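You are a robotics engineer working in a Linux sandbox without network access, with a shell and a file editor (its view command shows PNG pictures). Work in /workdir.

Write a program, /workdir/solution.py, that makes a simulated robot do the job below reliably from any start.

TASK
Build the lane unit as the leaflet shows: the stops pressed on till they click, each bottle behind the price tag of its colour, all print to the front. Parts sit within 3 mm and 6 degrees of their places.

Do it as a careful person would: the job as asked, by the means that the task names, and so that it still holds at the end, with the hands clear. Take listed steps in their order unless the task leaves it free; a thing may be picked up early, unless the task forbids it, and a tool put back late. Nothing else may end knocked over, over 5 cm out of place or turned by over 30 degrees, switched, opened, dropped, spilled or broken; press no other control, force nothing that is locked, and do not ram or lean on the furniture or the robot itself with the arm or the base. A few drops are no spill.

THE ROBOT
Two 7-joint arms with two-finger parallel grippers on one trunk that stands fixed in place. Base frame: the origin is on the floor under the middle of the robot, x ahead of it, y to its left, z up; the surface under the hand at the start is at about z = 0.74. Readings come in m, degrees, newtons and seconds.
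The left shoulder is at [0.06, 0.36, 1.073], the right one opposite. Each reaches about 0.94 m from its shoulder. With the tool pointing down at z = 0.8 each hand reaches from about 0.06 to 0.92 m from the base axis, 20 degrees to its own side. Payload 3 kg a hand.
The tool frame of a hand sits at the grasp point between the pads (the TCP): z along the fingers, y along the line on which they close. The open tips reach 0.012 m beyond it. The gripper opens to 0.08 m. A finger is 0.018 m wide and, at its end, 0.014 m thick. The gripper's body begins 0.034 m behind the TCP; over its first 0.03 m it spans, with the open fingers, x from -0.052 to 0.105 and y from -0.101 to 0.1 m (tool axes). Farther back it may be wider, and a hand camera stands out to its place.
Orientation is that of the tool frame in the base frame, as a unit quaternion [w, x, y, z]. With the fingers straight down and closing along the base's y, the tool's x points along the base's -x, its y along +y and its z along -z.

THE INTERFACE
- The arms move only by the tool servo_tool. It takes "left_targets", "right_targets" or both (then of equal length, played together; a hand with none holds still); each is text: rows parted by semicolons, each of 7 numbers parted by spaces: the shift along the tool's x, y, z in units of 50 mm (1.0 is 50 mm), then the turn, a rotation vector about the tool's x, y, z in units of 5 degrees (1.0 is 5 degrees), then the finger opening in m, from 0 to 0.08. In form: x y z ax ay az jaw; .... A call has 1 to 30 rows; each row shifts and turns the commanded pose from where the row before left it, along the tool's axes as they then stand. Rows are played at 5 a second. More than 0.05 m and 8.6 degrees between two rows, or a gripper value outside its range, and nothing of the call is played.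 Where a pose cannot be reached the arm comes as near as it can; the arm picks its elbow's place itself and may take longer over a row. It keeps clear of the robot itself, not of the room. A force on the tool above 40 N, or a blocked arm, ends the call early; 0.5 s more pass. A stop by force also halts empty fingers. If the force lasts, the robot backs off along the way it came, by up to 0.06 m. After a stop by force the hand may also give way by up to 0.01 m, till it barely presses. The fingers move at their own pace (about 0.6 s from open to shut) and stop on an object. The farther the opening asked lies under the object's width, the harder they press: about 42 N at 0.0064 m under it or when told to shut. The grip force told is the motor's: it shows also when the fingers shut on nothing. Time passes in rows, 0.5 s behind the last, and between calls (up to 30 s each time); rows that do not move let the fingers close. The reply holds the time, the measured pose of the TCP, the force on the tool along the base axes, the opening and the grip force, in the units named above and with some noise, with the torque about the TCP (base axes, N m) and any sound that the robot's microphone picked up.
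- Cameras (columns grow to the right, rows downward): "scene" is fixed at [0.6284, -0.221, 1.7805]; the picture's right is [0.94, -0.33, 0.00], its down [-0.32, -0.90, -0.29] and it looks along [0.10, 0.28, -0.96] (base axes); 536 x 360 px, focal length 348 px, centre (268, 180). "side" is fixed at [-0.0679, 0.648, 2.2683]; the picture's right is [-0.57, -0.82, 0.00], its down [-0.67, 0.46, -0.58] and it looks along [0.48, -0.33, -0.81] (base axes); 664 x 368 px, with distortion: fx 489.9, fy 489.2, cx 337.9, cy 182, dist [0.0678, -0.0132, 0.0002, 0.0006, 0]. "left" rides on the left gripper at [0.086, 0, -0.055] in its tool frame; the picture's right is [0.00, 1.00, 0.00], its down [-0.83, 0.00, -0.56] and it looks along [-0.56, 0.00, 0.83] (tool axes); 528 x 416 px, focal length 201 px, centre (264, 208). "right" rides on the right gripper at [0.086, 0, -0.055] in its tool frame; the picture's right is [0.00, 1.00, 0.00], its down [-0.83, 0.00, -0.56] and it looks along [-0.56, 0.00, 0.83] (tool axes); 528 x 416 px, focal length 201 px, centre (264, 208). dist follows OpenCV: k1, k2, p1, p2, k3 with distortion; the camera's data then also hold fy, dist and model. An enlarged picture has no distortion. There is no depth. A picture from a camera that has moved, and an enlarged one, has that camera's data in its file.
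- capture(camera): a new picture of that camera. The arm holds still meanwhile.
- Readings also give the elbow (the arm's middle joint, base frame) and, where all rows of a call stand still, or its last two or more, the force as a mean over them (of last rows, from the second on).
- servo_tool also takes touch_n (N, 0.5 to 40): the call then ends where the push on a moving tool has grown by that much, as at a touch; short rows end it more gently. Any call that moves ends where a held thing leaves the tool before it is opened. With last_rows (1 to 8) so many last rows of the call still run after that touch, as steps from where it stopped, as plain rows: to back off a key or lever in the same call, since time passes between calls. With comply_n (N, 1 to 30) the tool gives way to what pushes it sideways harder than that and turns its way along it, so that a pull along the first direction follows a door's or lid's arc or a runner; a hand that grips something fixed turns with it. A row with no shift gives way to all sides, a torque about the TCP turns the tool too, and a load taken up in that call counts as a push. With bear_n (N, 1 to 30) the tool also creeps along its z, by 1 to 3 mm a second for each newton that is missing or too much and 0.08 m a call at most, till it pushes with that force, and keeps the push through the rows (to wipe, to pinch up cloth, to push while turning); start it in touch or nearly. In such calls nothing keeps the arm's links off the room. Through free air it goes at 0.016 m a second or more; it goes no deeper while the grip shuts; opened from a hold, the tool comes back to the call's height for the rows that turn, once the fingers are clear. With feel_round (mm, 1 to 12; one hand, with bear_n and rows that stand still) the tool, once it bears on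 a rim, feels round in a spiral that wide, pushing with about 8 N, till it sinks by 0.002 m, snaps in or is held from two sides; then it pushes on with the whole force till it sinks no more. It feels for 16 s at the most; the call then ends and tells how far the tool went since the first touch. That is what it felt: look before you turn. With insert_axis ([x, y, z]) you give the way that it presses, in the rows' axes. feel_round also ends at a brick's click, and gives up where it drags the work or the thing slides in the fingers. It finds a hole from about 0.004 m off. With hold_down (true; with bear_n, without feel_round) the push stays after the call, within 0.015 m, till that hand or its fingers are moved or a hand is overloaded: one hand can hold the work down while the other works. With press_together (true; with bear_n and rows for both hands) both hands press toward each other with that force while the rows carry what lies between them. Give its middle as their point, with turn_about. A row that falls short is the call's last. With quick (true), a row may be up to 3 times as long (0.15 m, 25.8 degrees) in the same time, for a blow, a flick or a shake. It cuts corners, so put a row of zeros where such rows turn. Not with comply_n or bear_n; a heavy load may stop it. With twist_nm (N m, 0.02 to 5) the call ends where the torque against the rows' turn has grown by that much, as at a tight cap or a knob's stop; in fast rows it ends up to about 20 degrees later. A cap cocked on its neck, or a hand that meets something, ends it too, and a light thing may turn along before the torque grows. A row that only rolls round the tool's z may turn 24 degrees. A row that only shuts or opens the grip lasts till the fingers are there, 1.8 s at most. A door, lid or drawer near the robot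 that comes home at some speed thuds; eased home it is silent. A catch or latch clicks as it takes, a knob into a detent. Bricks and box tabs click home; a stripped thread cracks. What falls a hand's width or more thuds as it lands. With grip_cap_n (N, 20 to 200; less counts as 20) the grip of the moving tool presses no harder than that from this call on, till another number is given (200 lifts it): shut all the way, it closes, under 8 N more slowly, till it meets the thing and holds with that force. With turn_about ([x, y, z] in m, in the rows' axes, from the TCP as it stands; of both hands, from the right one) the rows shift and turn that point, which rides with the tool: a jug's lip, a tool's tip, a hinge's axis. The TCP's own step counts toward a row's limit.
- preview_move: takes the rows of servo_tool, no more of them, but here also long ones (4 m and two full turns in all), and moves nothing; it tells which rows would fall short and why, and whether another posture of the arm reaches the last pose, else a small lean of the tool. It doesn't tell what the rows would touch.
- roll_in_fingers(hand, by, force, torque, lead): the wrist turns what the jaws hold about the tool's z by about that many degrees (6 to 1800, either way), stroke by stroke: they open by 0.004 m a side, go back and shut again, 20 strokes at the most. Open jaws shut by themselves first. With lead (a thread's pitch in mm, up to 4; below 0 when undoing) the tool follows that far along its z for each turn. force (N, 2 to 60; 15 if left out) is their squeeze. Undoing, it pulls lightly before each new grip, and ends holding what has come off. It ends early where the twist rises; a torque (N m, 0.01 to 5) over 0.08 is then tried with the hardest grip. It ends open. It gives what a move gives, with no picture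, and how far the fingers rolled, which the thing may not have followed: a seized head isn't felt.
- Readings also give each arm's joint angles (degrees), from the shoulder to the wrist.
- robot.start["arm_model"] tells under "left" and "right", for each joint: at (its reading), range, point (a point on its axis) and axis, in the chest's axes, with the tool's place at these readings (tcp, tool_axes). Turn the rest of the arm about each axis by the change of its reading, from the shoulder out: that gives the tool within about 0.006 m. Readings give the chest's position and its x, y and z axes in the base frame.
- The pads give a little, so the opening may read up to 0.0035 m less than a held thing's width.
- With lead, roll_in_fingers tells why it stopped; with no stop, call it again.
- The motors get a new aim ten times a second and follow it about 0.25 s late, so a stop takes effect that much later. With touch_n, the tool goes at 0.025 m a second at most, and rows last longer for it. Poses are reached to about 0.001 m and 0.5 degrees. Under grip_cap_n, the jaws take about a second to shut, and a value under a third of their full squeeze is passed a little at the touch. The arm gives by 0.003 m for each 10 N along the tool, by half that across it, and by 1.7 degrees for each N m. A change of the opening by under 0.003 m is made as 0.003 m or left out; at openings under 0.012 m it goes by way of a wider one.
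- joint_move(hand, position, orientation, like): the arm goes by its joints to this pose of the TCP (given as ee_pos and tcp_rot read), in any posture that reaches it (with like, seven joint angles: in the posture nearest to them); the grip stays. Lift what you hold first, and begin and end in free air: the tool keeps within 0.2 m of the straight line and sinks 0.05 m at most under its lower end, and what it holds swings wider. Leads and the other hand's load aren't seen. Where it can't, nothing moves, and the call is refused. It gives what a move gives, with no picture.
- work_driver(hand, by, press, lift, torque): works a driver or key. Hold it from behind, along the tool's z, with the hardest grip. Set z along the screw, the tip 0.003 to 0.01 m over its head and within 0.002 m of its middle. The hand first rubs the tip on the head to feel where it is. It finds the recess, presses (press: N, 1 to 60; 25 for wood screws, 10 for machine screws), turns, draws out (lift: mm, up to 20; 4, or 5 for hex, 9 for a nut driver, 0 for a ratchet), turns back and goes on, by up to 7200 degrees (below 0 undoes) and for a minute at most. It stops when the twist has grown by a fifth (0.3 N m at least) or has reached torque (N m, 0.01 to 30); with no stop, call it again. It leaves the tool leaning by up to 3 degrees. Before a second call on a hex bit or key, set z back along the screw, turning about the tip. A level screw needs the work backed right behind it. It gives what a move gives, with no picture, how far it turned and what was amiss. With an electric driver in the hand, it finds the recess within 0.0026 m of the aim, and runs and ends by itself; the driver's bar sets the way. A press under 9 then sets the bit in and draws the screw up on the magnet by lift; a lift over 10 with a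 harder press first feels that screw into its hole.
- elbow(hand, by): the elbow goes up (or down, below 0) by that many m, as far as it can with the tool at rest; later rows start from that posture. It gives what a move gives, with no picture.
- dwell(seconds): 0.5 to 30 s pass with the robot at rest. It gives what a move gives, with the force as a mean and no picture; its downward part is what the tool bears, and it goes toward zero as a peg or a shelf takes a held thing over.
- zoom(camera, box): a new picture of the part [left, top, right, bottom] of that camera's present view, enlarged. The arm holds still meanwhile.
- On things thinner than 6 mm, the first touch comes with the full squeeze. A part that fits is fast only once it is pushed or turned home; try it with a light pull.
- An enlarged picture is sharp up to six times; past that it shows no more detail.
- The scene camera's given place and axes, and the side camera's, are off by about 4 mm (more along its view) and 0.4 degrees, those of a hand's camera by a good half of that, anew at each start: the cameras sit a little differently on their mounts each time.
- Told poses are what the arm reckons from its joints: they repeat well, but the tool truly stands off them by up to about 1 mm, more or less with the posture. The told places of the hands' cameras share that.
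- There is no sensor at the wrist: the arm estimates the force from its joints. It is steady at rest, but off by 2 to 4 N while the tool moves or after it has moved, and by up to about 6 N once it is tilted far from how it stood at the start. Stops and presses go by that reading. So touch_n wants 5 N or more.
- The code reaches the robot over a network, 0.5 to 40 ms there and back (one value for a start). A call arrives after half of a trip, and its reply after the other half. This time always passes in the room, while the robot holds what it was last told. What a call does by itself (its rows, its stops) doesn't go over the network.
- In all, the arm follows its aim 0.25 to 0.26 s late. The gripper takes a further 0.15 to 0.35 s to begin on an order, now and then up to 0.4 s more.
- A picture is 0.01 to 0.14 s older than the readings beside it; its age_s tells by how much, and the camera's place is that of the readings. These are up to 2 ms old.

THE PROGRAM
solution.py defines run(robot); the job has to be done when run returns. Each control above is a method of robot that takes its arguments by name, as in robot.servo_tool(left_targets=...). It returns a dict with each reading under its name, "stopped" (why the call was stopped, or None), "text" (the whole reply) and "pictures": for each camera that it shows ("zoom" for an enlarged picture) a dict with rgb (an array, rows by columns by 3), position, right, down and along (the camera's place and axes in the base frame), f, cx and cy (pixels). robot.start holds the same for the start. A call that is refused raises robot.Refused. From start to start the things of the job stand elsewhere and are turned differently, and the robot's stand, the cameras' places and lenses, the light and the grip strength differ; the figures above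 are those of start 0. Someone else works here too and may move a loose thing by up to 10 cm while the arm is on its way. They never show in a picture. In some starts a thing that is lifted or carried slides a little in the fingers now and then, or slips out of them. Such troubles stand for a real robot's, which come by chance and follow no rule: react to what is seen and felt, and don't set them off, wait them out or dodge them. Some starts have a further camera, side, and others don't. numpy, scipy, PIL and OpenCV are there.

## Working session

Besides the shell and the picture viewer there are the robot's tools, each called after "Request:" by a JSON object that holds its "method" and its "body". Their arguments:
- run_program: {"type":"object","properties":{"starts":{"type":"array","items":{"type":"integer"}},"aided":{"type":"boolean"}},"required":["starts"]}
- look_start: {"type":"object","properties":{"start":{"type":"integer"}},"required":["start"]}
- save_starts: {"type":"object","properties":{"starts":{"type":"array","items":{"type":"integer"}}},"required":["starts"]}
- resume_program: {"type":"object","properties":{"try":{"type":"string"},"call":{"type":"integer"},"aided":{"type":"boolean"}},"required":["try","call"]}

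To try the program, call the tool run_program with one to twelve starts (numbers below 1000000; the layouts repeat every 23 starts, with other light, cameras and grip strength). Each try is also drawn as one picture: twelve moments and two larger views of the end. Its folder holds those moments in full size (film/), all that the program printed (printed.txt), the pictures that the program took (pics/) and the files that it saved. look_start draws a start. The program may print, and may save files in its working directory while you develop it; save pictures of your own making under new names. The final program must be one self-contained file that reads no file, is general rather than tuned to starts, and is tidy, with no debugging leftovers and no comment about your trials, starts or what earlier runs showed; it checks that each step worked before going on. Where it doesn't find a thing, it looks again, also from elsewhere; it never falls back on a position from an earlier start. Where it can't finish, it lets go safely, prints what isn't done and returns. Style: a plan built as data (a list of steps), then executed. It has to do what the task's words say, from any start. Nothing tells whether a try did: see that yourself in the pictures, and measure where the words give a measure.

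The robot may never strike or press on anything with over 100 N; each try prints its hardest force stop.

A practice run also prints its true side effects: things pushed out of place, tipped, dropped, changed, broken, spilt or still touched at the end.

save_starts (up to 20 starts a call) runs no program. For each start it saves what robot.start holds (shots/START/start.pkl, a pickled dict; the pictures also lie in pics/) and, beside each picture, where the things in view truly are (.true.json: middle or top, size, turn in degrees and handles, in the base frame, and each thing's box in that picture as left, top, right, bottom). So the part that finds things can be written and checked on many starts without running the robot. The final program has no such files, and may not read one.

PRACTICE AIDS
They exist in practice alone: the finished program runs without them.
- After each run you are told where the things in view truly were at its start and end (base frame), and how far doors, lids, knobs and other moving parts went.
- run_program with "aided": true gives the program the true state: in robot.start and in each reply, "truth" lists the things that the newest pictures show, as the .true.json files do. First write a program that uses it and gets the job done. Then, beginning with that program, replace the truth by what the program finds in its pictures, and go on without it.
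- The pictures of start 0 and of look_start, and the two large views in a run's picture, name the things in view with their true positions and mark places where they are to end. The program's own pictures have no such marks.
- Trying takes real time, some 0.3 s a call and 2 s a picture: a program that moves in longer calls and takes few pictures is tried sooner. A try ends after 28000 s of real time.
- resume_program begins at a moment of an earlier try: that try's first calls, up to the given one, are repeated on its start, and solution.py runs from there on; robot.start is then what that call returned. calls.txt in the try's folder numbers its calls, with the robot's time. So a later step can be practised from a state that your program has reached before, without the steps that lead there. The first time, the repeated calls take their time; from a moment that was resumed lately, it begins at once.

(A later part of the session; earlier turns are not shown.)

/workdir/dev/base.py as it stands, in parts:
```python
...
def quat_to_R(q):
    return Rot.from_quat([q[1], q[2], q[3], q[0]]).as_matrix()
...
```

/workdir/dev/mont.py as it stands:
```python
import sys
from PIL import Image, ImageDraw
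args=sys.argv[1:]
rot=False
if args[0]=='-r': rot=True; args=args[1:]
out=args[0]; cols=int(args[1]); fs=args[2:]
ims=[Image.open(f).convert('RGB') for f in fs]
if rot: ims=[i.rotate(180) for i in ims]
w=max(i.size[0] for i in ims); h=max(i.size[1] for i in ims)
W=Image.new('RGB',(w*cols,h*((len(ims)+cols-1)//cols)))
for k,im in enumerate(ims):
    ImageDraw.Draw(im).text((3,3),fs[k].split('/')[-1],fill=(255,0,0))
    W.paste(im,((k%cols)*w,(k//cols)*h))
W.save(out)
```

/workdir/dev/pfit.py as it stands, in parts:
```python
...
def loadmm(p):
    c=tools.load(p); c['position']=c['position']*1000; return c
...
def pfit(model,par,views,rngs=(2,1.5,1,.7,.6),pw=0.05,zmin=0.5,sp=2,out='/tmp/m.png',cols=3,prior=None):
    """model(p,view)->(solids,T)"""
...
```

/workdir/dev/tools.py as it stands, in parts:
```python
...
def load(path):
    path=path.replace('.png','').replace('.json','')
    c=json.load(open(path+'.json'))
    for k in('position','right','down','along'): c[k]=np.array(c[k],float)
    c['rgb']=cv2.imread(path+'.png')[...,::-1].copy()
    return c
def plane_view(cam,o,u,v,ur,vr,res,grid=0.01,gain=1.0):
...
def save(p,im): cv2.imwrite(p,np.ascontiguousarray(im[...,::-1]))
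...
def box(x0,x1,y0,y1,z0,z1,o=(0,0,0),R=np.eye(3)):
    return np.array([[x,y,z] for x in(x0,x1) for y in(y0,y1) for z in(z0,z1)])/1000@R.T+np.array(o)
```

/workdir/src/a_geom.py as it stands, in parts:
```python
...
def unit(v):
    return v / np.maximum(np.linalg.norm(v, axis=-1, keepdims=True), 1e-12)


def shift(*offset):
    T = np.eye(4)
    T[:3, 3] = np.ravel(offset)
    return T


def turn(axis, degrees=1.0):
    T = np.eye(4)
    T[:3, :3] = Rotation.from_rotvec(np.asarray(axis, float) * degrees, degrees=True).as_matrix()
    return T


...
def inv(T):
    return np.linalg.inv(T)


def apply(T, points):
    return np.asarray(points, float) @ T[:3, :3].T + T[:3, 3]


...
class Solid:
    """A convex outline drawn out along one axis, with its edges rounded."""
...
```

Request:
{"method": "run_program", "body": {"starts": [23,24,25,28,29,35], "aided": true}}

```text
start 23: the program ran to its end; ended at 10 s after 12 calls; force stops 0; side effects: none; picture: runs/008_start23/film.png
truly, at the start (base frame, m): lane divider middle [0.665, 0.438, 0.77], turned -90.0 degrees; lane divider middle [0.665, 0.393, 0.77], turned -90.0 degrees; lane divider middle [0.665, 0.347, 0.77], turned -90.0 degrees; lane divider middle [0.665, 0.302, 0.77], turned -90.0 degrees; front fence middle [0.802, 0.38, 0.764], turned -90.0 degrees; back board middle [0.868, 0.38, 0.821], turned -90.0 degrees; price tag middle [0.745, -0.26, 0.763], turned -90.0 degrees; small shampoo bottle middle [0.838, -0.194, 0.791], turned -56.0 degrees; price tag middle [0.745, -0.11, 0.763], turned -90.0 degrees; small conditioner bottle middle [0.943, -0.192, 0.791], turned -132.0 degrees; price tag middle [0.745, -0.185, 0.763], turned -90.0 degrees; small conditioner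 bottle middle [0.819, -0.079, 0.791], turned -99.0 degrees; lane stop middle [0.644, -0.043, 0.77], turned -66.0 degrees; lane stop middle [0.682, -0.169, 0.77], turned -70.0 degrees; lane stop middle [0.632, -0.291, 0.77], turned -66.0 degrees; lane unit base middle [0.765, 0.1, 0.755], turned -90.0 degrees
truly, at the end (base frame, m): lane divider middle [0.665, 0.438, 0.77], turned -90.0 degrees; lane divider middle [0.665, 0.393, 0.77], turned -90.0 degrees; lane divider middle [0.665, 0.347, 0.77], turned -90.0 degrees; lane divider middle [0.665, 0.302, 0.77], turned -90.0 degrees; front fence middle [0.802, 0.38, 0.764], turned -90.0 degrees; back board middle [0.868, 0.38, 0.821], turned -90.0 degrees; price tag middle [0.745, -0.26, 0.763], turned -90.0 degrees; small shampoo bottle middle [0.838, -0.194, 0.791], turned -56.0 degrees; price tag middle [0.745, -0.11, 0.763], turned -90.0 degrees; small conditioner bottle middle [0.943, -0.192, 0.791], turned -132.0 degrees; price tag middle [0.745, -0.185, 0.763], turned -90.0 degrees; small conditioner bottle middle [0.819, -0.079, 0.791], turned -99.0 degrees; lane stop middle [0.644, -0.043, 0.77], turned -66.0 degrees; lane stop middle [0.682, -0.169, 0.77], turned -70.0 degrees; lane stop middle [0.632, -0.291, 0.77], turned -66.0 degrees

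start 24: the program ran to its end; ended at 10 s after 12 calls; force stops 0; side effects: none; picture: runs/008_start24/film.png
truly, at the start (base frame, m): lane divider middle [0.665, 0.337, 0.77], turned -90.0 degrees; lane divider middle [0.665, 0.292, 0.77], turned -90.0 degrees; lane divider middle [0.665, 0.247, 0.77], turned -90.0 degrees; lane divider middle [0.665, 0.202, 0.77], turned -90.0 degrees; front fence middle [0.802, 0.28, 0.764], turned -90.0 degrees; back board middle [0.868, 0.28, 0.821], turned -90.0 degrees; price tag middle [0.745, -0.36, 0.763], turned -90.0 degrees; small shampoo bottle middle [0.801, -0.178, 0.791], turned -71.0 degrees; price tag middle [0.745, -0.21, 0.763], turned -90.0 degrees; small conditioner bottle middle [0.836, -0.321, 0.791], turned -87.0 degrees; price tag middle [0.745, -0.285, 0.763], turned -90.0 degrees; small conditioner bottle middle [0.855, -0.253, 0.791], turned -101.0 degrees; lane stop middle [0.638, -0.158, 0.755], turned -119.0 degrees; lane stop middle [0.628, -0.285, 0.77], turned -67.0 degrees; lane stop middle [0.592, -0.345, 0.77], turned -46.0 degrees; lane unit base middle [0.765, 0.0, 0.755], turned -90.0 degrees
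truly, at the end (base frame, m): lane divider middle [0.665, 0.337, 0.77], turned -90.0 degrees; lane divider middle [0.665, 0.292, 0.77], turned -90.0 degrees; lane divider middle [0.665, 0.247, 0.77], turned -90.0 degrees; lane divider middle [0.665, 0.202, 0.77], turned -90.0 degrees; front fence middle [0.802, 0.28, 0.764], turned -90.0 degrees; back board middle [0.868, 0.28, 0.821], turned -90.0 degrees; price tag middle [0.745, -0.36, 0.763], turned -90.0 degrees; small shampoo bottle middle [0.801, -0.178, 0.791], turned -71.0 degrees; price tag middle [0.745, -0.21, 0.763], turned -90.0 degrees; small conditioner bottle middle [0.836, -0.321, 0.791], turned -87.0 degrees; price tag middle [0.745, -0.285, 0.763], turned -90.0 degrees; small conditioner bottle middle [0.855, -0.253, 0.791], turned -101.0 degrees; lane stop middle [0.638, -0.158, 0.755], turned -119.0 degrees; lane stop middle [0.628, -0.285, 0.77], turned -67.0 degrees; lane stop middle [0.592, -0.345, 0.77], turned -46.0 degrees

start 25: the program ran to its end; ended at 9 s after 12 calls; force stops 0; side effects: none; picture: runs/008_start25/film.png
truly, at the start (base frame, m): lane divider middle [0.665, 0.387, 0.77], turned -90.0 degrees; lane divider middle [0.665, 0.342, 0.77], turned -90.0 degrees; lane divider middle [0.665, 0.297, 0.77], turned -90.0 degrees; lane divider middle [0.665, 0.252, 0.77], turned -90.0 degrees; front fence middle [0.802, 0.33, 0.764], turned -90.0 degrees; back board middle [0.868, 0.33, 0.821], turned -90.0 degrees; price tag middle [0.745, -0.31, 0.763], turned -90.0 degrees; small shampoo bottle middle [0.894, -0.175, 0.791], turned -86.0 degrees; price tag middle [0.745, -0.16, 0.763], turned -90.0 degrees; small conditioner bottle middle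 [0.826, -0.326, 0.791], turned -136.0 degrees; price tag middle [0.745, -0.235, 0.763], turned -90.0 degrees; small conditioner bottle middle [0.815, -0.13, 0.791], turned -109.0 degrees; lane stop middle [0.687, -0.192, 0.77], turned -63.0 degrees; lane stop middle [0.615, -0.128, 0.755], turned 150.0 degrees; lane stop middle [0.633, -0.311, 0.77], turned -73.0 degrees; lane unit base middle [0.765, 0.05, 0.755], turned -90.0 degrees
truly, at the end (base frame, m): lane divider middle [0.665, 0.387, 0.77], turned -90.0 degrees; lane divider middle [0.665, 0.342, 0.77], turned -90.0 degrees; lane divider middle [0.665, 0.297, 0.77], turned -90.0 degrees; lane divider middle [0.665, 0.252, 0.77], turned -90.0 degrees; front fence middle [0.802, 0.33, 0.764], turned -90.0 degrees; back board middle [0.868, 0.33, 0.821], turned -90.0 degrees; price tag middle [0.745, -0.31, 0.763], turned -90.0 degrees; small shampoo bottle middle [0.894, -0.175, 0.791], turned -86.0 degrees; price tag middle [0.745, -0.16, 0.763], turned -90.0 degrees; small conditioner bottle middle [0.826, -0.326, 0.791], turned -136.0 degrees; price tag middle [0.745, -0.235, 0.763], turned -90.0 degrees; small conditioner bottle middle [0.815, -0.13, 0.791], turned -109.0 degrees; lane stop middle [0.687, -0.192, 0.77], turned -63.0 degrees; lane stop middle [0.615, -0.128, 0.755], turned 150.0 degrees; lane stop middle [0.633, -0.311, 0.77], turned -73.0 degrees

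start 28: the program ran to its end; ended at 10 s after 12 calls; force stops 0; side effects: none; picture: runs/008_start28/film.png
truly, at the start (base frame, m): lane divider middle [0.665, 0.387, 0.77], turned -90.0 degrees; lane divider middle [0.665, 0.342, 0.77], turned -90.0 degrees; lane divider middle [0.665, 0.297, 0.77], turned -90.0 degrees; lane divider middle [0.665, 0.252, 0.77], turned -90.0 degrees; front fence middle [0.802, 0.33, 0.764], turned -90.0 degrees; back board middle [0.868, 0.33, 0.821], turned -90.0 degrees; price tag middle [0.745, -0.31, 0.763], turned -90.0 degrees; small shampoo bottle middle [0.797, -0.238, 0.791], turned -72.0 degrees; price tag middle [0.745, -0.16, 0.763], turned -90.0 degrees; small conditioner bottle middle [0.867, -0.284, 0.791], turned -126.0 degrees; price tag middle [0.745, -0.235, 0.763], turned -90.0 degrees; small conditioner bottle middle [0.823, -0.147, 0.791], turned -55.0 degrees; lane stop middle [0.615, -0.031, 0.755], turned -95.0 degrees; lane stop middle [0.635, -0.192, 0.755], turned 154.0 degrees; lane stop middle [0.583, -0.273, 0.77], turned -77.0 degrees; lane unit base middle [0.765, 0.05, 0.755], turned -90.0 degrees
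truly, at the end (base frame, m): lane divider middle [0.665, 0.387, 0.77], turned -90.0 degrees; lane divider middle [0.665, 0.342, 0.77], turned -90.0 degrees; lane divider middle [0.665, 0.297, 0.77], turned -90.0 degrees; lane divider middle [0.665, 0.252, 0.77], turned -90.0 degrees; front fence middle [0.802, 0.33, 0.764], turned -90.0 degrees; back board middle [0.868, 0.33, 0.821], turned -90.0 degrees; price tag middle [0.745, -0.31, 0.763], turned -90.0 degrees; small shampoo bottle middle [0.797, -0.238, 0.791], turned -72.0 degrees; price tag middle [0.745, -0.16, 0.763], turned -90.0 degrees; small conditioner bottle middle [0.867, -0.284, 0.791], turned -126.0 degrees; price tag middle [0.745, -0.235, 0.763], turned -90.0 degrees; small conditioner bottle middle [0.823, -0.147, 0.791], turned -55.0 degrees; lane stop middle [0.615, -0.031, 0.755], turned -95.0 degrees; lane stop middle [0.635, -0.192, 0.755], turned 154.0 degrees; lane stop middle [0.583, -0.273, 0.77], turned -77.0 degrees

start 29: the program ran to its end; ended at 9 s after 12 calls; force stops 0; side effects: none; picture: runs/008_start29/film.png
truly, at the start (base frame, m): lane divider middle [0.665, 0.287, 0.77], turned -90.0 degrees; lane divider middle [0.665, 0.242, 0.77], turned -90.0 degrees; lane divider middle [0.665, 0.197, 0.77], turned -90.0 degrees; lane divider middle [0.665, 0.152, 0.77], turned -90.0 degrees; front fence middle [0.802, 0.23, 0.764], turned -90.0 degrees; back board middle [0.868, 0.23, 0.821], turned -90.0 degrees; price tag middle [0.745, -0.41, 0.763], turned -90.0 degrees; small shampoo bottle middle [0.955, -0.317, 0.791], turned -59.0 degrees; price tag middle [0.745, -0.26, 0.763], turned -90.0 degrees; small conditioner bottle middle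 [0.79, -0.467, 0.791], turned -123.0 degrees; price tag middle [0.745, -0.335, 0.763], turned -90.0 degrees; small conditioner bottle middle [0.946, -0.23, 0.791], turned -79.0 degrees; lane stop middle [0.631, -0.189, 0.755], turned 160.0 degrees; lane stop middle [0.609, -0.29, 0.77], turned -64.0 degrees; lane stop middle [0.655, -0.399, 0.77], turned -60.0 degrees; lane unit base middle [0.765, -0.05, 0.755], turned -90.0 degrees
truly, at the end (base frame, m): lane divider middle [0.665, 0.287, 0.77], turned -90.0 degrees; lane divider middle [0.665, 0.242, 0.77], turned -90.0 degrees; lane divider middle [0.665, 0.197, 0.77], turned -90.0 degrees; lane divider middle [0.665, 0.152, 0.77], turned -90.0 degrees; front fence middle [0.802, 0.23, 0.764], turned -90.0 degrees; back board middle [0.868, 0.23, 0.821], turned -90.0 degrees; price tag middle [0.745, -0.41, 0.763], turned -90.0 degrees; small shampoo bottle middle [0.955, -0.317, 0.791], turned -59.0 degrees; price tag middle [0.745, -0.26, 0.763], turned -90.0 degrees; small conditioner bottle middle [0.79, -0.467, 0.791], turned -123.0 degrees; price tag middle [0.745, -0.335, 0.763], turned -90.0 degrees; small conditioner bottle middle [0.946, -0.23, 0.791], turned -79.0 degrees; lane stop middle [0.631, -0.189, 0.755], turned 160.0 degrees; lane stop middle [0.609, -0.29, 0.77], turned -64.0 degrees; lane stop middle [0.655, -0.399, 0.77], turned -60.0 degrees

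start 35: the program ran to its end; ended at 10 s after 12 calls; force stops 0; side effects: none; picture: runs/008_start35/film.png
truly, at the start (base frame, m): lane divider middle [0.665, 0.337, 0.77], turned -90.0 degrees; lane divider middle [0.665, 0.292, 0.77], turned -90.0 degrees; lane divider middle [0.665, 0.247, 0.77], turned -90.0 degrees; lane divider middle [0.665, 0.202, 0.77], turned -90.0 degrees; front fence middle [0.802, 0.28, 0.764], turned -90.0 degrees; back board middle [0.868, 0.28, 0.821], turned -90.0 degrees; price tag middle [0.745, -0.36, 0.763], turned -90.0 degrees; small shampoo bottle middle [0.843, -0.3, 0.791], turned -97.0 degrees; price tag middle [0.745, -0.21, 0.763], turned -90.0 degrees; small conditioner bottle middle [0.93, -0.38, 0.791], turned -120.0 degrees; price tag middle [0.745, -0.285, 0.763], turned -90.0 degrees; small conditioner bottle middle [0.859, -0.187, 0.791], turned 82.0 degrees; lane stop middle [0.667, -0.178, 0.77], turned -57.0 degrees; lane stop middle [0.65, -0.251, 0.77], turned -84.0 degrees; lane stop middle [0.64, -0.345, 0.755], turned -146.0 degrees; lane unit base middle [0.765, 0.0, 0.755], turned -90.0 degrees
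truly, at the end (base frame, m): lane divider middle [0.665, 0.337, 0.77], turned -90.0 degrees; lane divider middle [0.665, 0.292, 0.77], turned -90.0 degrees; lane divider middle [0.665, 0.247, 0.77], turned -90.0 degrees; lane divider middle [0.665, 0.202, 0.77], turned -90.0 degrees; front fence middle [0.802, 0.28, 0.764], turned -90.0 degrees; back board middle [0.868, 0.28, 0.821], turned -90.0 degrees; price tag middle [0.745, -0.36, 0.763], turned -90.0 degrees; small shampoo bottle middle [0.843, -0.3, 0.791], turned -97.0 degrees; price tag middle [0.745, -0.21, 0.763], turned -90.0 degrees; small conditioner bottle middle [0.93, -0.38, 0.791], turned -120.0 degrees; price tag middle [0.745, -0.285, 0.763], turned -90.0 degrees; small conditioner bottle middle [0.859, -0.187, 0.791], turned 82.0 degrees; lane stop middle [0.667, -0.178, 0.77], turned -57.0 degrees; lane stop middle [0.65, -0.251, 0.77], turned -84.0 degrees; lane stop middle [0.64, -0.345, 0.755], turned -146.0 degrees
```

```bash
cd /workdir; ls runs/008_start23/pics/*.png | tr '\n' ' '; python3 - <<'E'
import pickle
k=pickle.load(open('runs/008_start23/keep.pkl','rb'))
print([t for t,r in k]); print(list(k[0][1].keys())); print(str(k[0][1]['truth'])[:600])
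E
python3 dev/mont.py -r /tmp/m.png 3 $(ls runs/008_start23/pics/*.png | grep -v 000_) $(ls runs/008_start29/pics/*.png | grep -v 000_)
```

```text
runs/008_start23/pics/000_left.png runs/008_start23/pics/000_right.png runs/008_start23/pics/000_scene.png runs/008_start23/pics/000_side.png runs/008_start23/pics/003_left.png runs/008_start23/pics/004_zoom.png runs/008_start23/pics/005_right.png runs/008_start23/pics/006_zoom.png runs/008_start23/pics/011_zoom.png runs/008_start23/pics/012_zoom.png ['survey', 'fing', 'survey', 'fing', 'state', 'fing', 'fing', 'state']
['stopped', 'text', 'taken', 'truth', 'pictures']
[{'name': 'lane divider', 'centre': [0.665, 0.438, 0.77], 'size': [0.004, 0.096, 0.048], 'yaw': -90.0, 'tilt': 0, 'foot_top_z': [0.746, 0.794]}, {'name': 'lane divider', 'centre': [0.665, 0.393, 0.77], 'size': [0.004, 0.096, 0.048], 'yaw': -90.0, 'tilt': 0, 'foot_top_z': [0.746, 0.794]}, {'name': 'lane divider', 'centre': [0.665, 0.347, 0.77], 'size': [0.004, 0.096, 0.048], 'yaw': -90.0, 'tilt': 0, 'foot_top_z': [0.746, 0.794]}, {'name': 'lane divider', 'centre': [0.665, 0.302, 0.77], 'size': [0.004, 0.096, 0.048], 'yaw': -90.0, 'tilt': 0, 'foot_top_z': [0.746, 0.794]}, {'name': 'front fence',
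```

View /tmp/m.png

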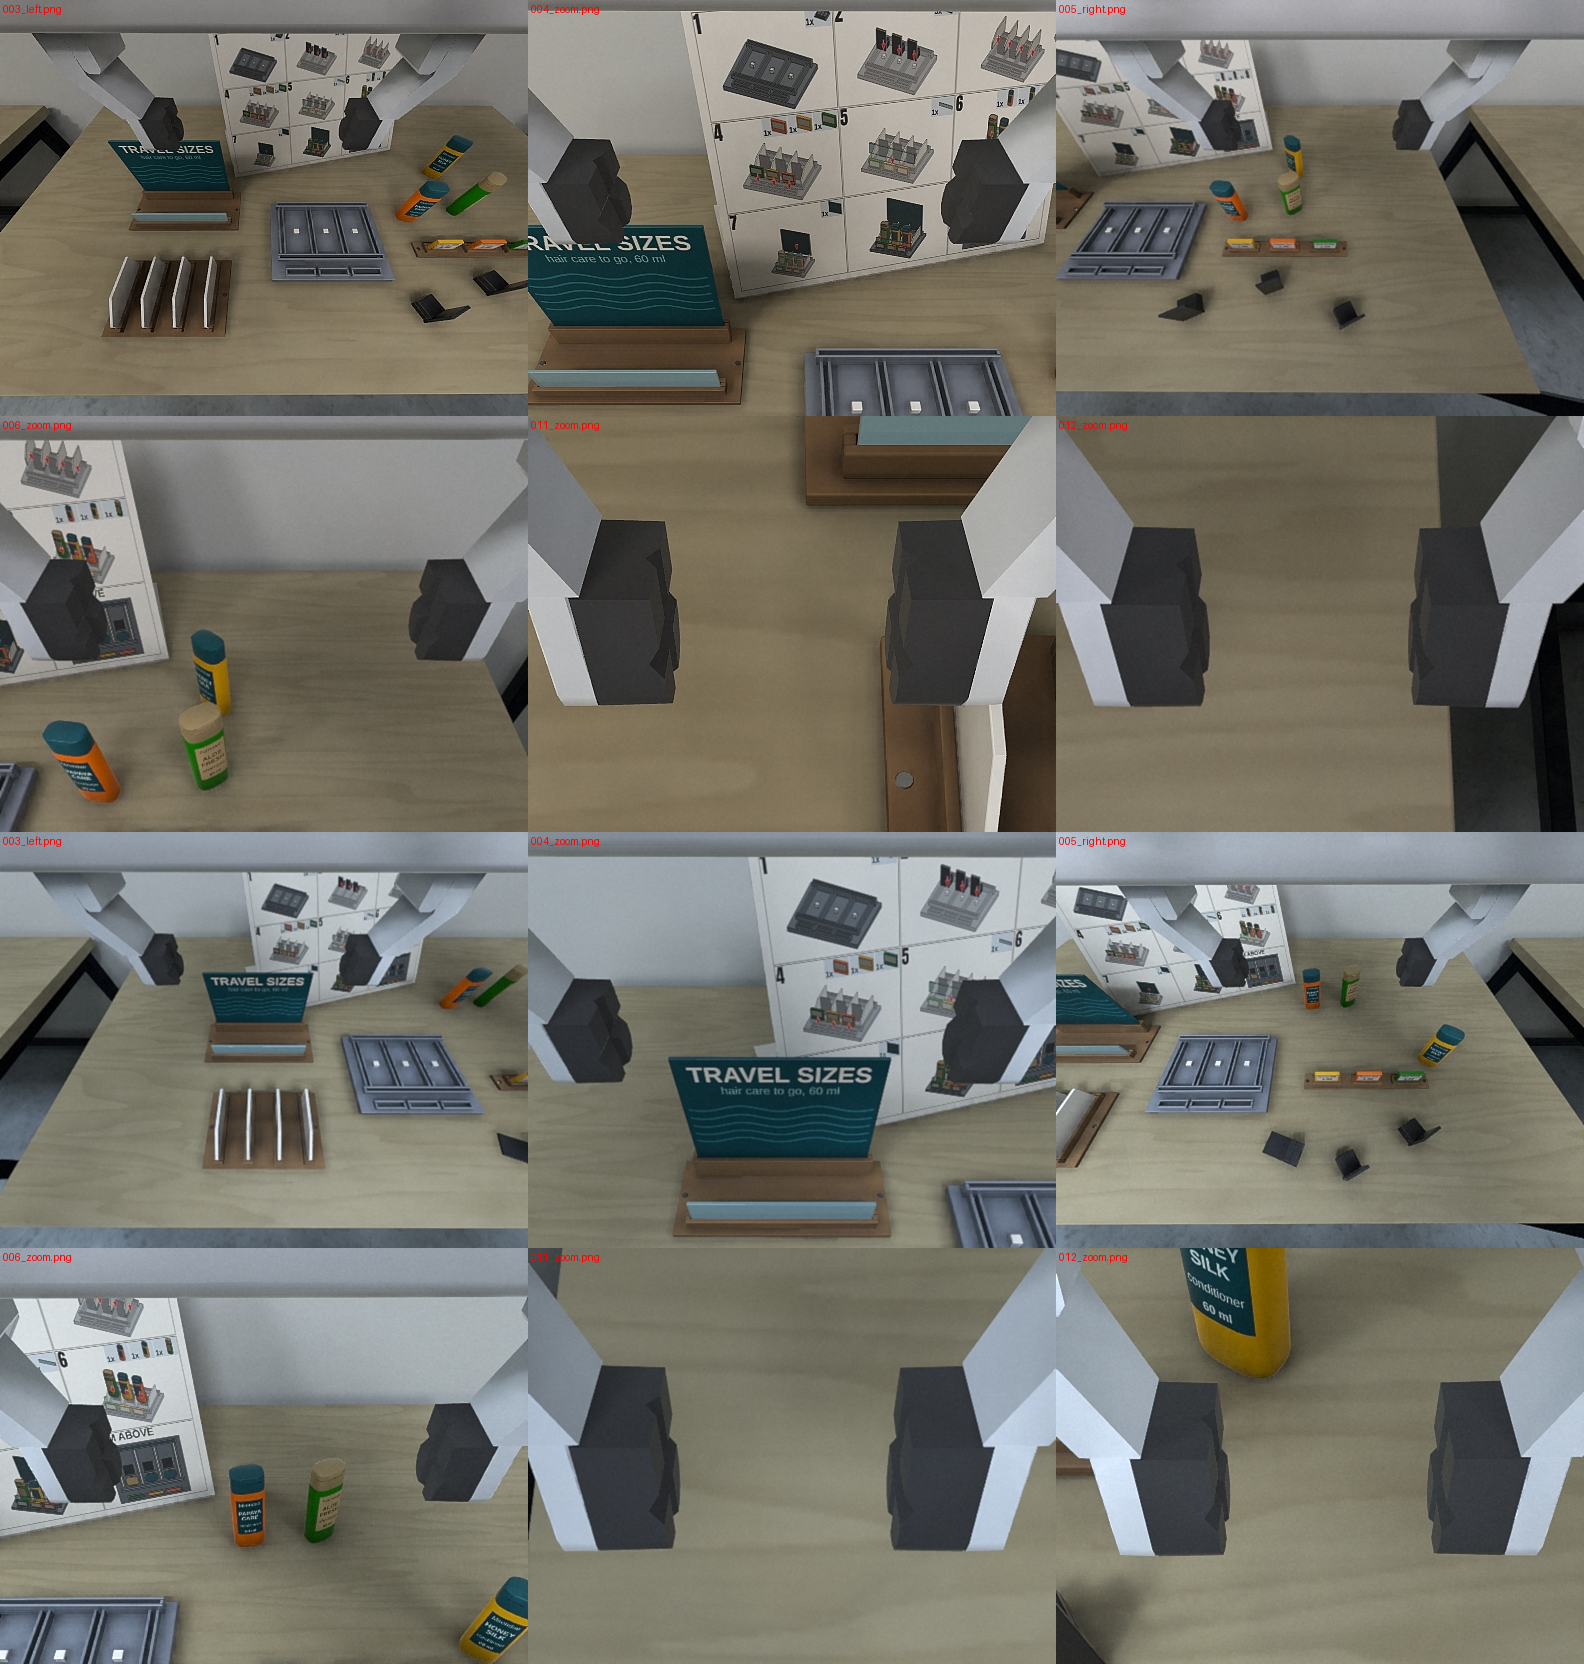

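```bash
cd /workdir; cat > /tmp/g2.py <<'E'
import sys; sys.path.insert(0,'dev')
from pfit import *
d='runs/004_start0/pics/'
V=[loadmm(d+f'{n:03d}_zoom') for n in(54,61,68)]
def m(p,i):
    S=[box(-15,-15+p['t'],-17,17,0,60,.7),box(-15+p['t'],p['d'],-p['w']/2,p['w']/2,0,p['h'],.7)]
    return S,shift(682+p[f'x{i}'],-169+p[f'y{i}'],740+p[f'z{i}'])@turn(Z,20+p['yaw'])
par=dict(t=4,d=15,w=29,h=18,yaw=0,**{f'{a}{i}':0 for a in 'xyz' for i in range(3)})
par.update(z0=1,x0=1.5,x1=0,y1=2,z1=1,z2=1)
pfit(m,par,V,rngs=(3,2,1.5,1,.7,.6),out='/tmp/m1.png',prior=dict(t=1))
V=[loadmm(d+f'{n:03d}_zoom') for n in(77,78,75)]
def outline(a,b,e,n=32):
    t=(np.arange(n)+.5)/n*2*np.pi
    return np.c_[a*np.sign(np.cos(t))*np.abs(np.cos(t))**(2/e),b*np.sign(np.sin(t))*np.abs(np.sin(t))**(2/e)]
def m(p,i):
    S=[Solid(outline(p['a'],p['b'],p['e']),0,p['h'],2,p['r'],True),Solid(outline(p['ca'],p['cb'],p['e']),p['h'],102,2,p['r2'],True)]
    return S,shift(838+p['x'],-194+p['y'],740+p['z'])@turn(Z,34)
par=dict(a=13,b=19,e=3,h=80,ca=12.5,cb=18,r=2,r2=2,x=1,y=0,z=0)
pfit(m,par,V,rngs=(3,2,1.5,1,.7,.6),out='/tmp/m2.png',prior=dict(a=1,b=1,h=1))
tools.save('/tmp/m.png',np.vstack([cv2.imread(f'/tmp/m{i}.png')[...,::-1] for i in(1,2)]))
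E
python3 /tmp/g2.py
cat > /tmp/g3.py <<'E'
import sys; sys.path.insert(0,'dev')
import pickle,glob
from tools import *
k=pickle.load(open('runs/008_start23/keep.pkl','rb'))
c=k[5][1]['pictures']['zoom']; st=k[7][1]
R=quat_to_R(st['left_tcp_rot']); p=np.array(st['left_ee_pos']); print(st['left_opening'])
a=plane_view(c,p+R[:,0]*0.00875,R[:,1],R[:,2],(0.04,-0.04),(-0.025,0.02),0.00008,grid=0.005,gain=1.5)
save('/tmp/m2.png',a)
E
python3 /tmp/g3.py
```

```text
303 0.04 {'t': 3.87, 'd': 15.09, 'w': 30.19, 'h': 19.07, 'yaw': 0.18, 'x0': -4.36, 'x1': 1.19, 'x2': 3.77, 'y0': -1.91, 'y1': -4.61, 'y2': -0.96, 'z0': 1.87, 'z1': 2.1, 'z2': 3.66}
270 0.088 {'a': 13.79, 'b': 19.0, 'e': 2.99, 'h': 80.0, 'ca': 12.95, 'cb': 18.78, 'r': 1.27, 'r2': 2.17, 'x': 0.57, 'y': -0.89, 'z': 0.58}
0.0301
```

View /tmp/m.png

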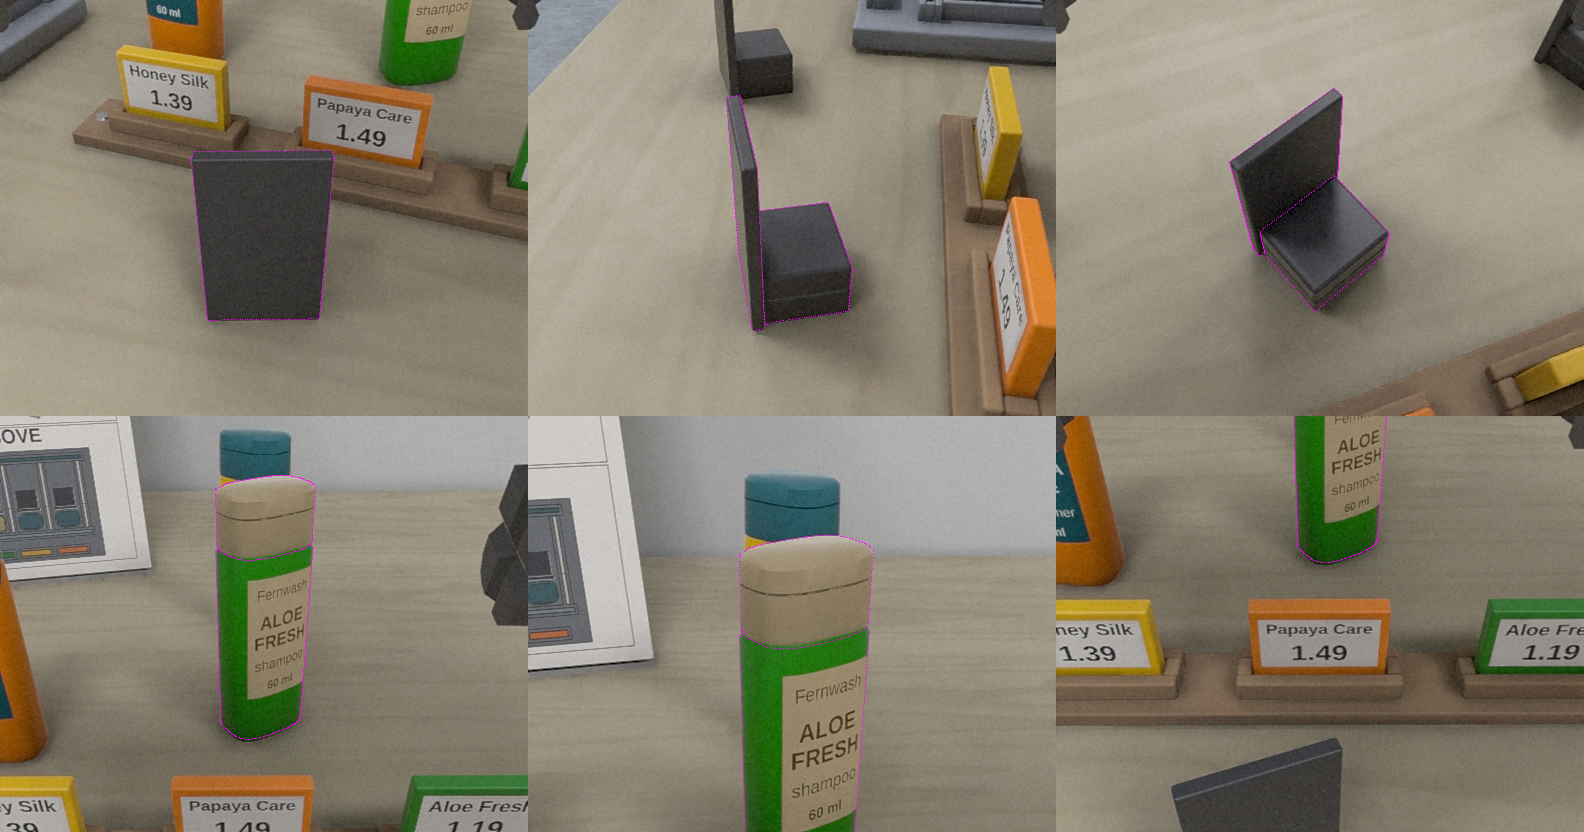

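View /tmp/m2.png

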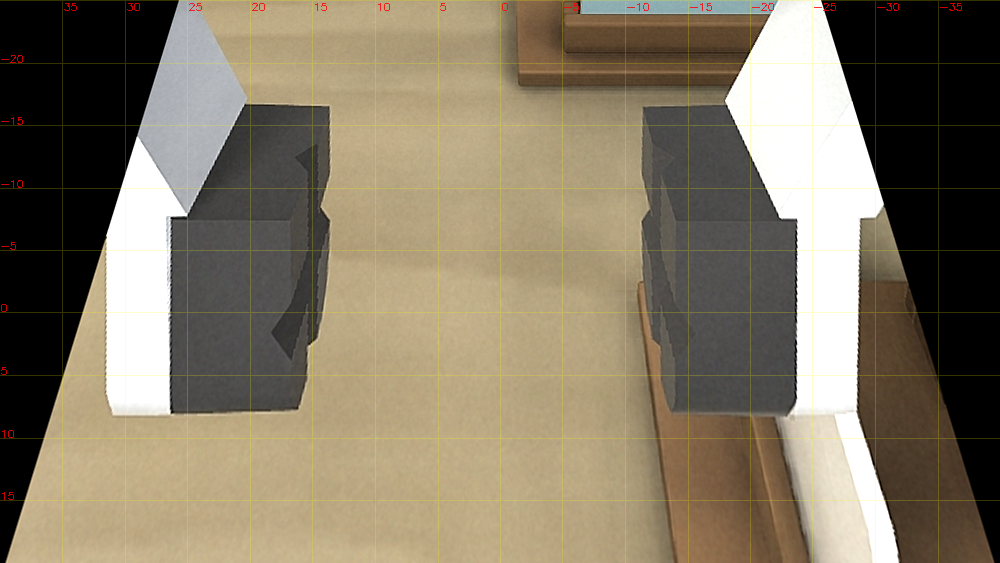

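```bash
cd /workdir; cat > /tmp/g4.py <<'E'
import sys; sys.path.insert(0,'dev'); sys.path.insert(0,'src')
import pickle,glob
from a_geom import *
from base import quat_to_R
import tools
from scipy.optimize import least_squares
data=[]  # (camera id, cam, opening, camera-in-tool told)
def camT(c):
    C=np.eye(4); C[:3,:3]=np.array([c['right'],c['down'],c['along']]).T; C[:3,3]=c['position']*1000; return C
def toolT(st,h):
    T=np.eye(4); T[:3,:3]=quat_to_R(st[h+'_tcp_rot']); T[:3,3]=np.array(st[h+'_ee_pos'])*1000; return T
n=0
for d in sorted(glob.glob('runs/008_*')):
    k=pickle.load(open(d+'/keep.pkl','rb'))
    for h,a,b in(('left',1,5),('right',3,6)):
        for i,s in((a,4),(b,7)):
            c=k[i][1]['pictures']['zoom']; st=k[s][1]; M=inv(toolT(st,h))@camT(c)
            data.append((n,c,st[h+'_opening']*1000,M,h))
            if n<4: print(h,M[:3,3].round(1),M[:3,2].round(4),st[h+'_opening'])
        n+=1
nz=n
for i in range(23):
    st=pickle.load(open(f'shots/{i}/start.pkl','rb'))
    for h in('left','right'):
        c=st['pictures'][h]; data.append((n,c,st[h+'_opening']*1000,inv(toolT(st,h))@camT(c),h)); n+=1
for h in('left','right'): print(h,np.mean([d[3][:3,2:] for d in data if d[4]==h],0).T.round(4))
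MOUNT=shift(86,0,-55); a=np.radians(34.22); MOUNT[:3,:3]=np.array([[0,1,0],[-np.cos(a),0,-np.sin(a)],[-np.sin(a),0,np.cos(a)]]).T
par=dict(y1=10.05,x1=8.75,y2=15.1,z3=11.3,z4=-5.6,y5a=8.3,y5b=8.7,z6=-34)
def lines(p,w):
    L=[]
    for s in(-1,1):
        for a,b,nrm in(((p['x1'],p['y1'],-4),(p['x1'],p['y1'],8),Y),((p['x1'],p['y2'],-3),(p['x1'],p['y2'],7),Y),((7.5,2.5,p['z3']),(7.5,9,p['z3']),Z),
                   ((-8.75,1,p['z4']),(-8.75,6,p['z4']),-Z),((-7,p['y5a'],-5.6),(7,p['y5b'],-5.6),Y)):
            f=np.array([1,s,1]); L.append(((np.array(a)+[0,w/2,0])*f,(np.array(b)+[0,w/2,0])*f,nrm*f,8))
    L.append((np.array([-12,-70,p['z6']]),np.array([-12,70,p['z6']]),Z,24))
    P=np.vstack([a+np.linspace(0,1,k)[:,None]*(b-a) for a,b,_,k in L]); T=np.vstack([np.tile(unit(b-a),(k,1)) for a,b,_,k in L]); N=np.vstack([np.tile(nr,(k,1)) for _,_,nr,k in L])
    return P,T,N
ims=[]
for n_,c,w,M,h in data[:2]+data[24:25]:
    P,T,N=lines(par,w); q=apply(inv(MOUNT),P); uv=q[:,:2]/q[:,2:]*c['f']+[c['cx'],c['cy']]
    im=c['rgb'].copy()
    for u,v in uv: cv2.circle(im,(int(u),int(v)),1,(255,0,255),-1)
    ims.append(im[::-1,::-1])
tools.save('/tmp/m.png',np.hstack(ims))
pickle.dump((data,nz,n,MOUNT),open('/tmp/fing.pkl','wb'))
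E
python3 /tmp/g4.py
```

```text
left [ 86.    0.2 -55.7] [-5.622e-01 -5.000e-04  8.270e-01] 0.08
left [ 85.8   0.2 -56. ] [-0.5621 -0.0011  0.8271] 0.0301
right [ 86.3   0.2 -53.7] [-5.624e-01 -8.000e-04  8.269e-01] 0.08
right [ 86.1   0.5 -54.1] [-0.5626 -0.0014  0.8268] 0.0299
left [ 86.3   0.1 -55.7] [-5.624e-01  8.000e-04  8.268e-01] 0.0799
left [ 86.1  -0.2 -55.5] [-0.5627  0.0025  0.8267] 0.0299
right [ 85.9  -0.3 -54. ] [-0.5622  0.0013  0.827 ] 0.0799
right [ 85.9   0.3 -54.1] [-5.631e-01  6.000e-04  8.264e-01] 0.0296
left [[-5.62400e-01  1.00000e-04  8.26900e-01]
 [ 8.61689e+01  1.28800e-01 -5.57454e+01]]
right [[-5.62500e-01  1.00000e-04  8.26800e-01]
 [ 8.60588e+01  1.36900e-01 -5.41477e+01]]
```

View /tmp/m.png

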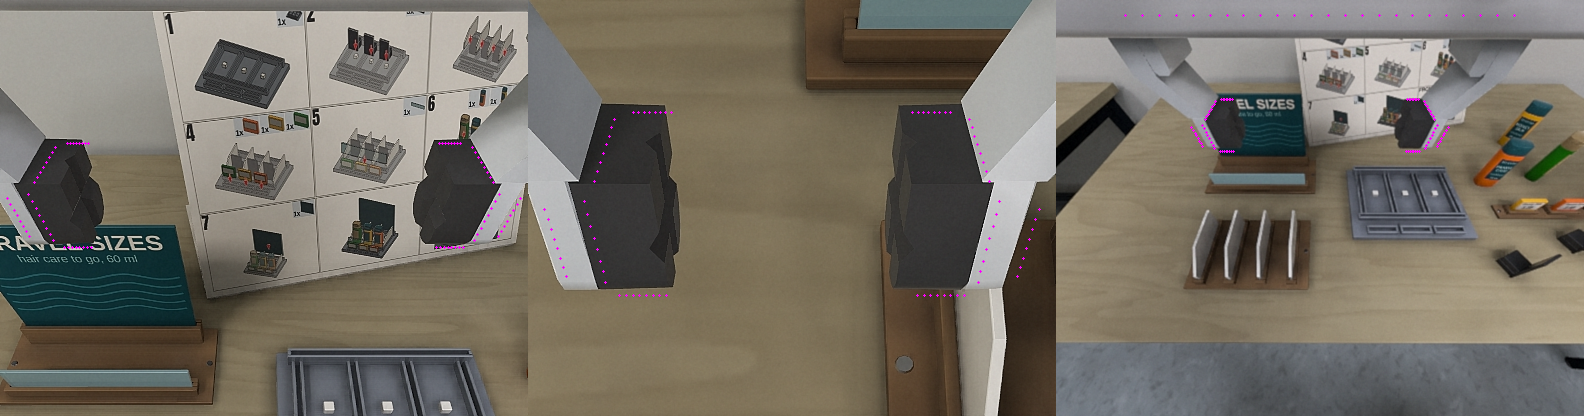

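```bash
cd /workdir; cat > /tmp/g5.py <<'E'
import sys; sys.path.insert(0,'dev'); sys.path.insert(0,'src')
import pickle
from a_geom import *
import tools
from scipy.optimize import least_squares
data,nz,n,MOUNT=pickle.load(open('/tmp/fing.pkl','rb'))
par=dict(y1=10.05,x1=8.75,z3=11.0,z4=-5.8,y5a=8.3,y5b=8.9,z6=-35.5)
def lines(p,w):
    L=[]
    for s in(-1,1):
        for a,b,nrm in(((p['x1'],p['y1'],-4),(p['x1'],p['y1'],8),Y),((7.5,3,p['z3']),(7.5,8.5,p['z3']),Z),
                   ((-8.75,1.5,p['z4']),(-8.75,6.5,p['z4']),-Z),((-7,p['y5a'],-5.8),(7,p['y5b'],-5.8),Y)):
            f=np.array([1,s,1]); L.append(((np.array(a)+[0,w/2,0])*f,(np.array(b)+[0,w/2,0])*f,nrm*f,8,1))
    L.append((np.array([17,-40,p['z6']]),np.array([17,40,p['z6']]),Z,16,0))
    P=np.vstack([a+np.linspace(0,1,k)[:,None]*(b-a) for a,b,_,k,_ in L]); T=np.vstack([np.tile(unit(b-a),(k,1)) for a,b,_,k,_ in L]); N=np.vstack([np.tile(nr,(k,1)) for _,_,nr,k,_ in L])
    return P,T,N,np.concatenate([[s]*k for *_,k,s in L])
def proj(c,C,P):
    q=apply(inv(C),P); return q[...,:2]/q[...,2:]*c['f']+[c['cx'],c['cy']]
def meas(c,C,p,w,rng):
    P,T,N,sg=lines(p,w); nn=unit(np.cross(T,P-C[:3,3])); nn*=np.sign((nn*N).sum(1))[:,None]
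    s=np.arange(-rng,rng+.01,.08)
    uv=proj(c,C,P[:,None,None]+s[None,:,None,None]*nn[:,None,None]+np.linspace(-.5,.5,3)[None,None,:,None]*T[:,None,None]).astype(np.float32)-.5
    ok=(uv[...,0].min((1,2))>1)&(uv[...,0].max((1,2))<526)&(uv[...,1].min((1,2))>1)&(uv[...,1].max((1,2))<414)
    im=cv2.GaussianBlur(c['rgb'].astype(np.float32).mean(2),(0,0),.7)
    pr=cv2.remap(im,uv[...,0].reshape(len(P),-1),uv[...,1].reshape(len(P),-1),cv2.INTER_CUBIC).reshape(len(P),len(s),3).mean(2)
    g=pr[:,2:]-pr[:,:-2]; g=np.where(sg[:,None]>0,g,np.abs(g)); k=np.argmax(g,1); ok&=(k>0)&(k<g.shape[1]-1); k=np.clip(k,1,g.shape[1]-2); i=np.arange(len(P))
    a,b,cc=g[i,k-1],g[i,k],g[i,k+1]; e=s[k+1]+0.08*0.5*(a-cc)/np.minimum(a-2*b+cc,-1e-6)
    ok&=b>3
    W=P+e[:,None]*nn
    return ok,apply(inv(C),W),T@C[:3,:3]
def cam(v): return MOUNT@shift(v[:3])@turn(v[3:])
def resid(p,v,w,ob):
    ok,Wc,Tc=ob; P,T,N,_=lines(p,w); C=cam(v); nn=unit(np.cross(Tc,Wc))
    return ((apply(inv(C),P))*nn).sum(1)[ok]
V=np.zeros((n,6)); sig=np.array([1.5,1.5,3,.25,.25,.25])
keys=list(par)
for rng in(4,3,2,1,.8,.6):
    obs=[meas(c,cam(V[i]),par,w,rng) for i,c,w,M,h in data]
    for rep in range(2):
        for i in range(n):
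            js=[j for j,d in enumerate(data) if d[0]==i]
            f=lambda v:np.concatenate([resid(par,v,data[j][2],obs[j]) for j in js]+[v/sig*min(rng/5,.15)*.8])
            V[i]=least_squares(f,V[i],loss='soft_l1',f_scale=rng/8,max_nfev=15).x
    if rng<=2:
        def f(x):
            p=dict(zip(keys,x)); W=x[len(keys):].reshape(nz,6)
            return np.concatenate([resid(p,W[d[0]],d[2],obs[j]) for j,d in enumerate(data) if d[0]<nz]+[(W/sig*.1).ravel(),(W-V[:nz]+V.mean(0)).mean(0)*30])
        o=least_squares(f,np.r_[[par[k] for k in keys],V[:nz].ravel()],loss='soft_l1',f_scale=.15,max_nfev=8)
        par=dict(zip(keys,o.x)); W=o.x[len(keys):].reshape(nz,6); V+=(W-V[:nz]).mean(0); V[:nz]=W
        print(rng,np.median(np.abs(o.fun)).round(3),{k:round(float(v),2) for k,v in par.items()},V.mean(0).round(2))
print(V.std(0).round(2)); print(V[:nz].round(2)); print(V[nz:nz+2].round(2))
for j in range(4): r=resid(par,V[data[j][0]],data[j][2],obs[j]); print(np.round(r[::4],2))
E
time python3 /tmp/g5.py
```

```text
2 0.034 {'y1': 9.5, 'x1': 9.05, 'z3': 11.04, 'z4': -5.3, 'y5a': 8.11, 'y5b': 8.07, 'z6': -35.02} [ 0.01  0.03  0.03  0.02  0.02 -0.01]
1 0.029 {'y1': 9.47, 'x1': 8.93, 'z3': 10.92, 'z4': -5.32, 'y5a': 8.06, 'y5b': 8.08, 'z6': -35.08} [ 0.    0.01  0.04 -0.04  0.02 -0.  ]
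0.8 0.028 {'y1': 9.48, 'x1': 8.95, 'z3': 10.99, 'z4': -5.26, 'y5a': 8.04, 'y5b': 8.06, 'z6': -35.06} [ 0.01  0.    0.   -0.01  0.02 -0.  ]
0.6 0.031 {'y1': 9.49, 'x1': 8.96, 'z3': 11.02, 'z4': -5.23, 'y5a': 8.02, 'y5b': 8.05, 'z6': -35.04} [ 0.   -0.02 -0.   -0.    0.02 -0.  ]
[1.36 1.14 2.58 0.24 0.21 0.22]
[[-1.09  0.49  2.54  0.27 -0.14  0.  ]
 [-2.11 -0.31 -0.19  0.14  0.19 -0.06]
 [ 2.18 -0.85 -1.43  0.13  0.08 -0.03]
 [-2.85 -1.15 -1.24  0.1   0.07  0.29]
 [ 0.8  -0.51  0.24  0.19  0.28  0.15]
 [ 2.89 -0.44 -0.74  0.16  0.29  0.25]
 [-0.24 -0.89  0.15  0.51  0.05 -0.11]
 [-0.79  0.77  1.34  0.32  0.05 -0.04]
 [-1.57  2.11  2.48  0.17  0.12 -0.17]
 [ 1.24  0.9  -2.76 -0.1   0.08  0.16]
 [-1.12  1.54 -2.51  0.    0.21  0.01]
 [ 1.51 -0.67  3.23  0.14 -0.03  0.25]]
[[ 0.02 -2.27 -1.47 -0.14 -0.09 -0.17]
 [-0.16  1.08  6.09  0.07  0.17  0.08]]
[-0.02 -0.02 -0.18  0.17  0.01  0.07  0.02 -0.03  0.03  0.03 -0.01 -0.04
 -0.    0.01 -0.02 -0.02  0.   -0.02]
[-0.04 -0.03 -0.13 -0.13  0.05  0.02  0.02 -0.01 -0.06  0.02  0.07 -0.04
 -0.07  0.01  0.02  0.01]
[ 0.02  0.02 -0.08 -0.02  0.07  0.02 -0.03 -0.01  0.04  0.01  0.04  0.02
  0.01  0.04 -0.02  0.02 -0.02 -0.    0.02]
[ 0.06 -0.01 -0.05  0.04 -0.04 -0.03  0.01 -0.02 -0.04 -0.07 -0.05  0.03
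 -0.02 -0.03]
real	0m23.140s
user	0m24.204s
sys	0m0.183s
```

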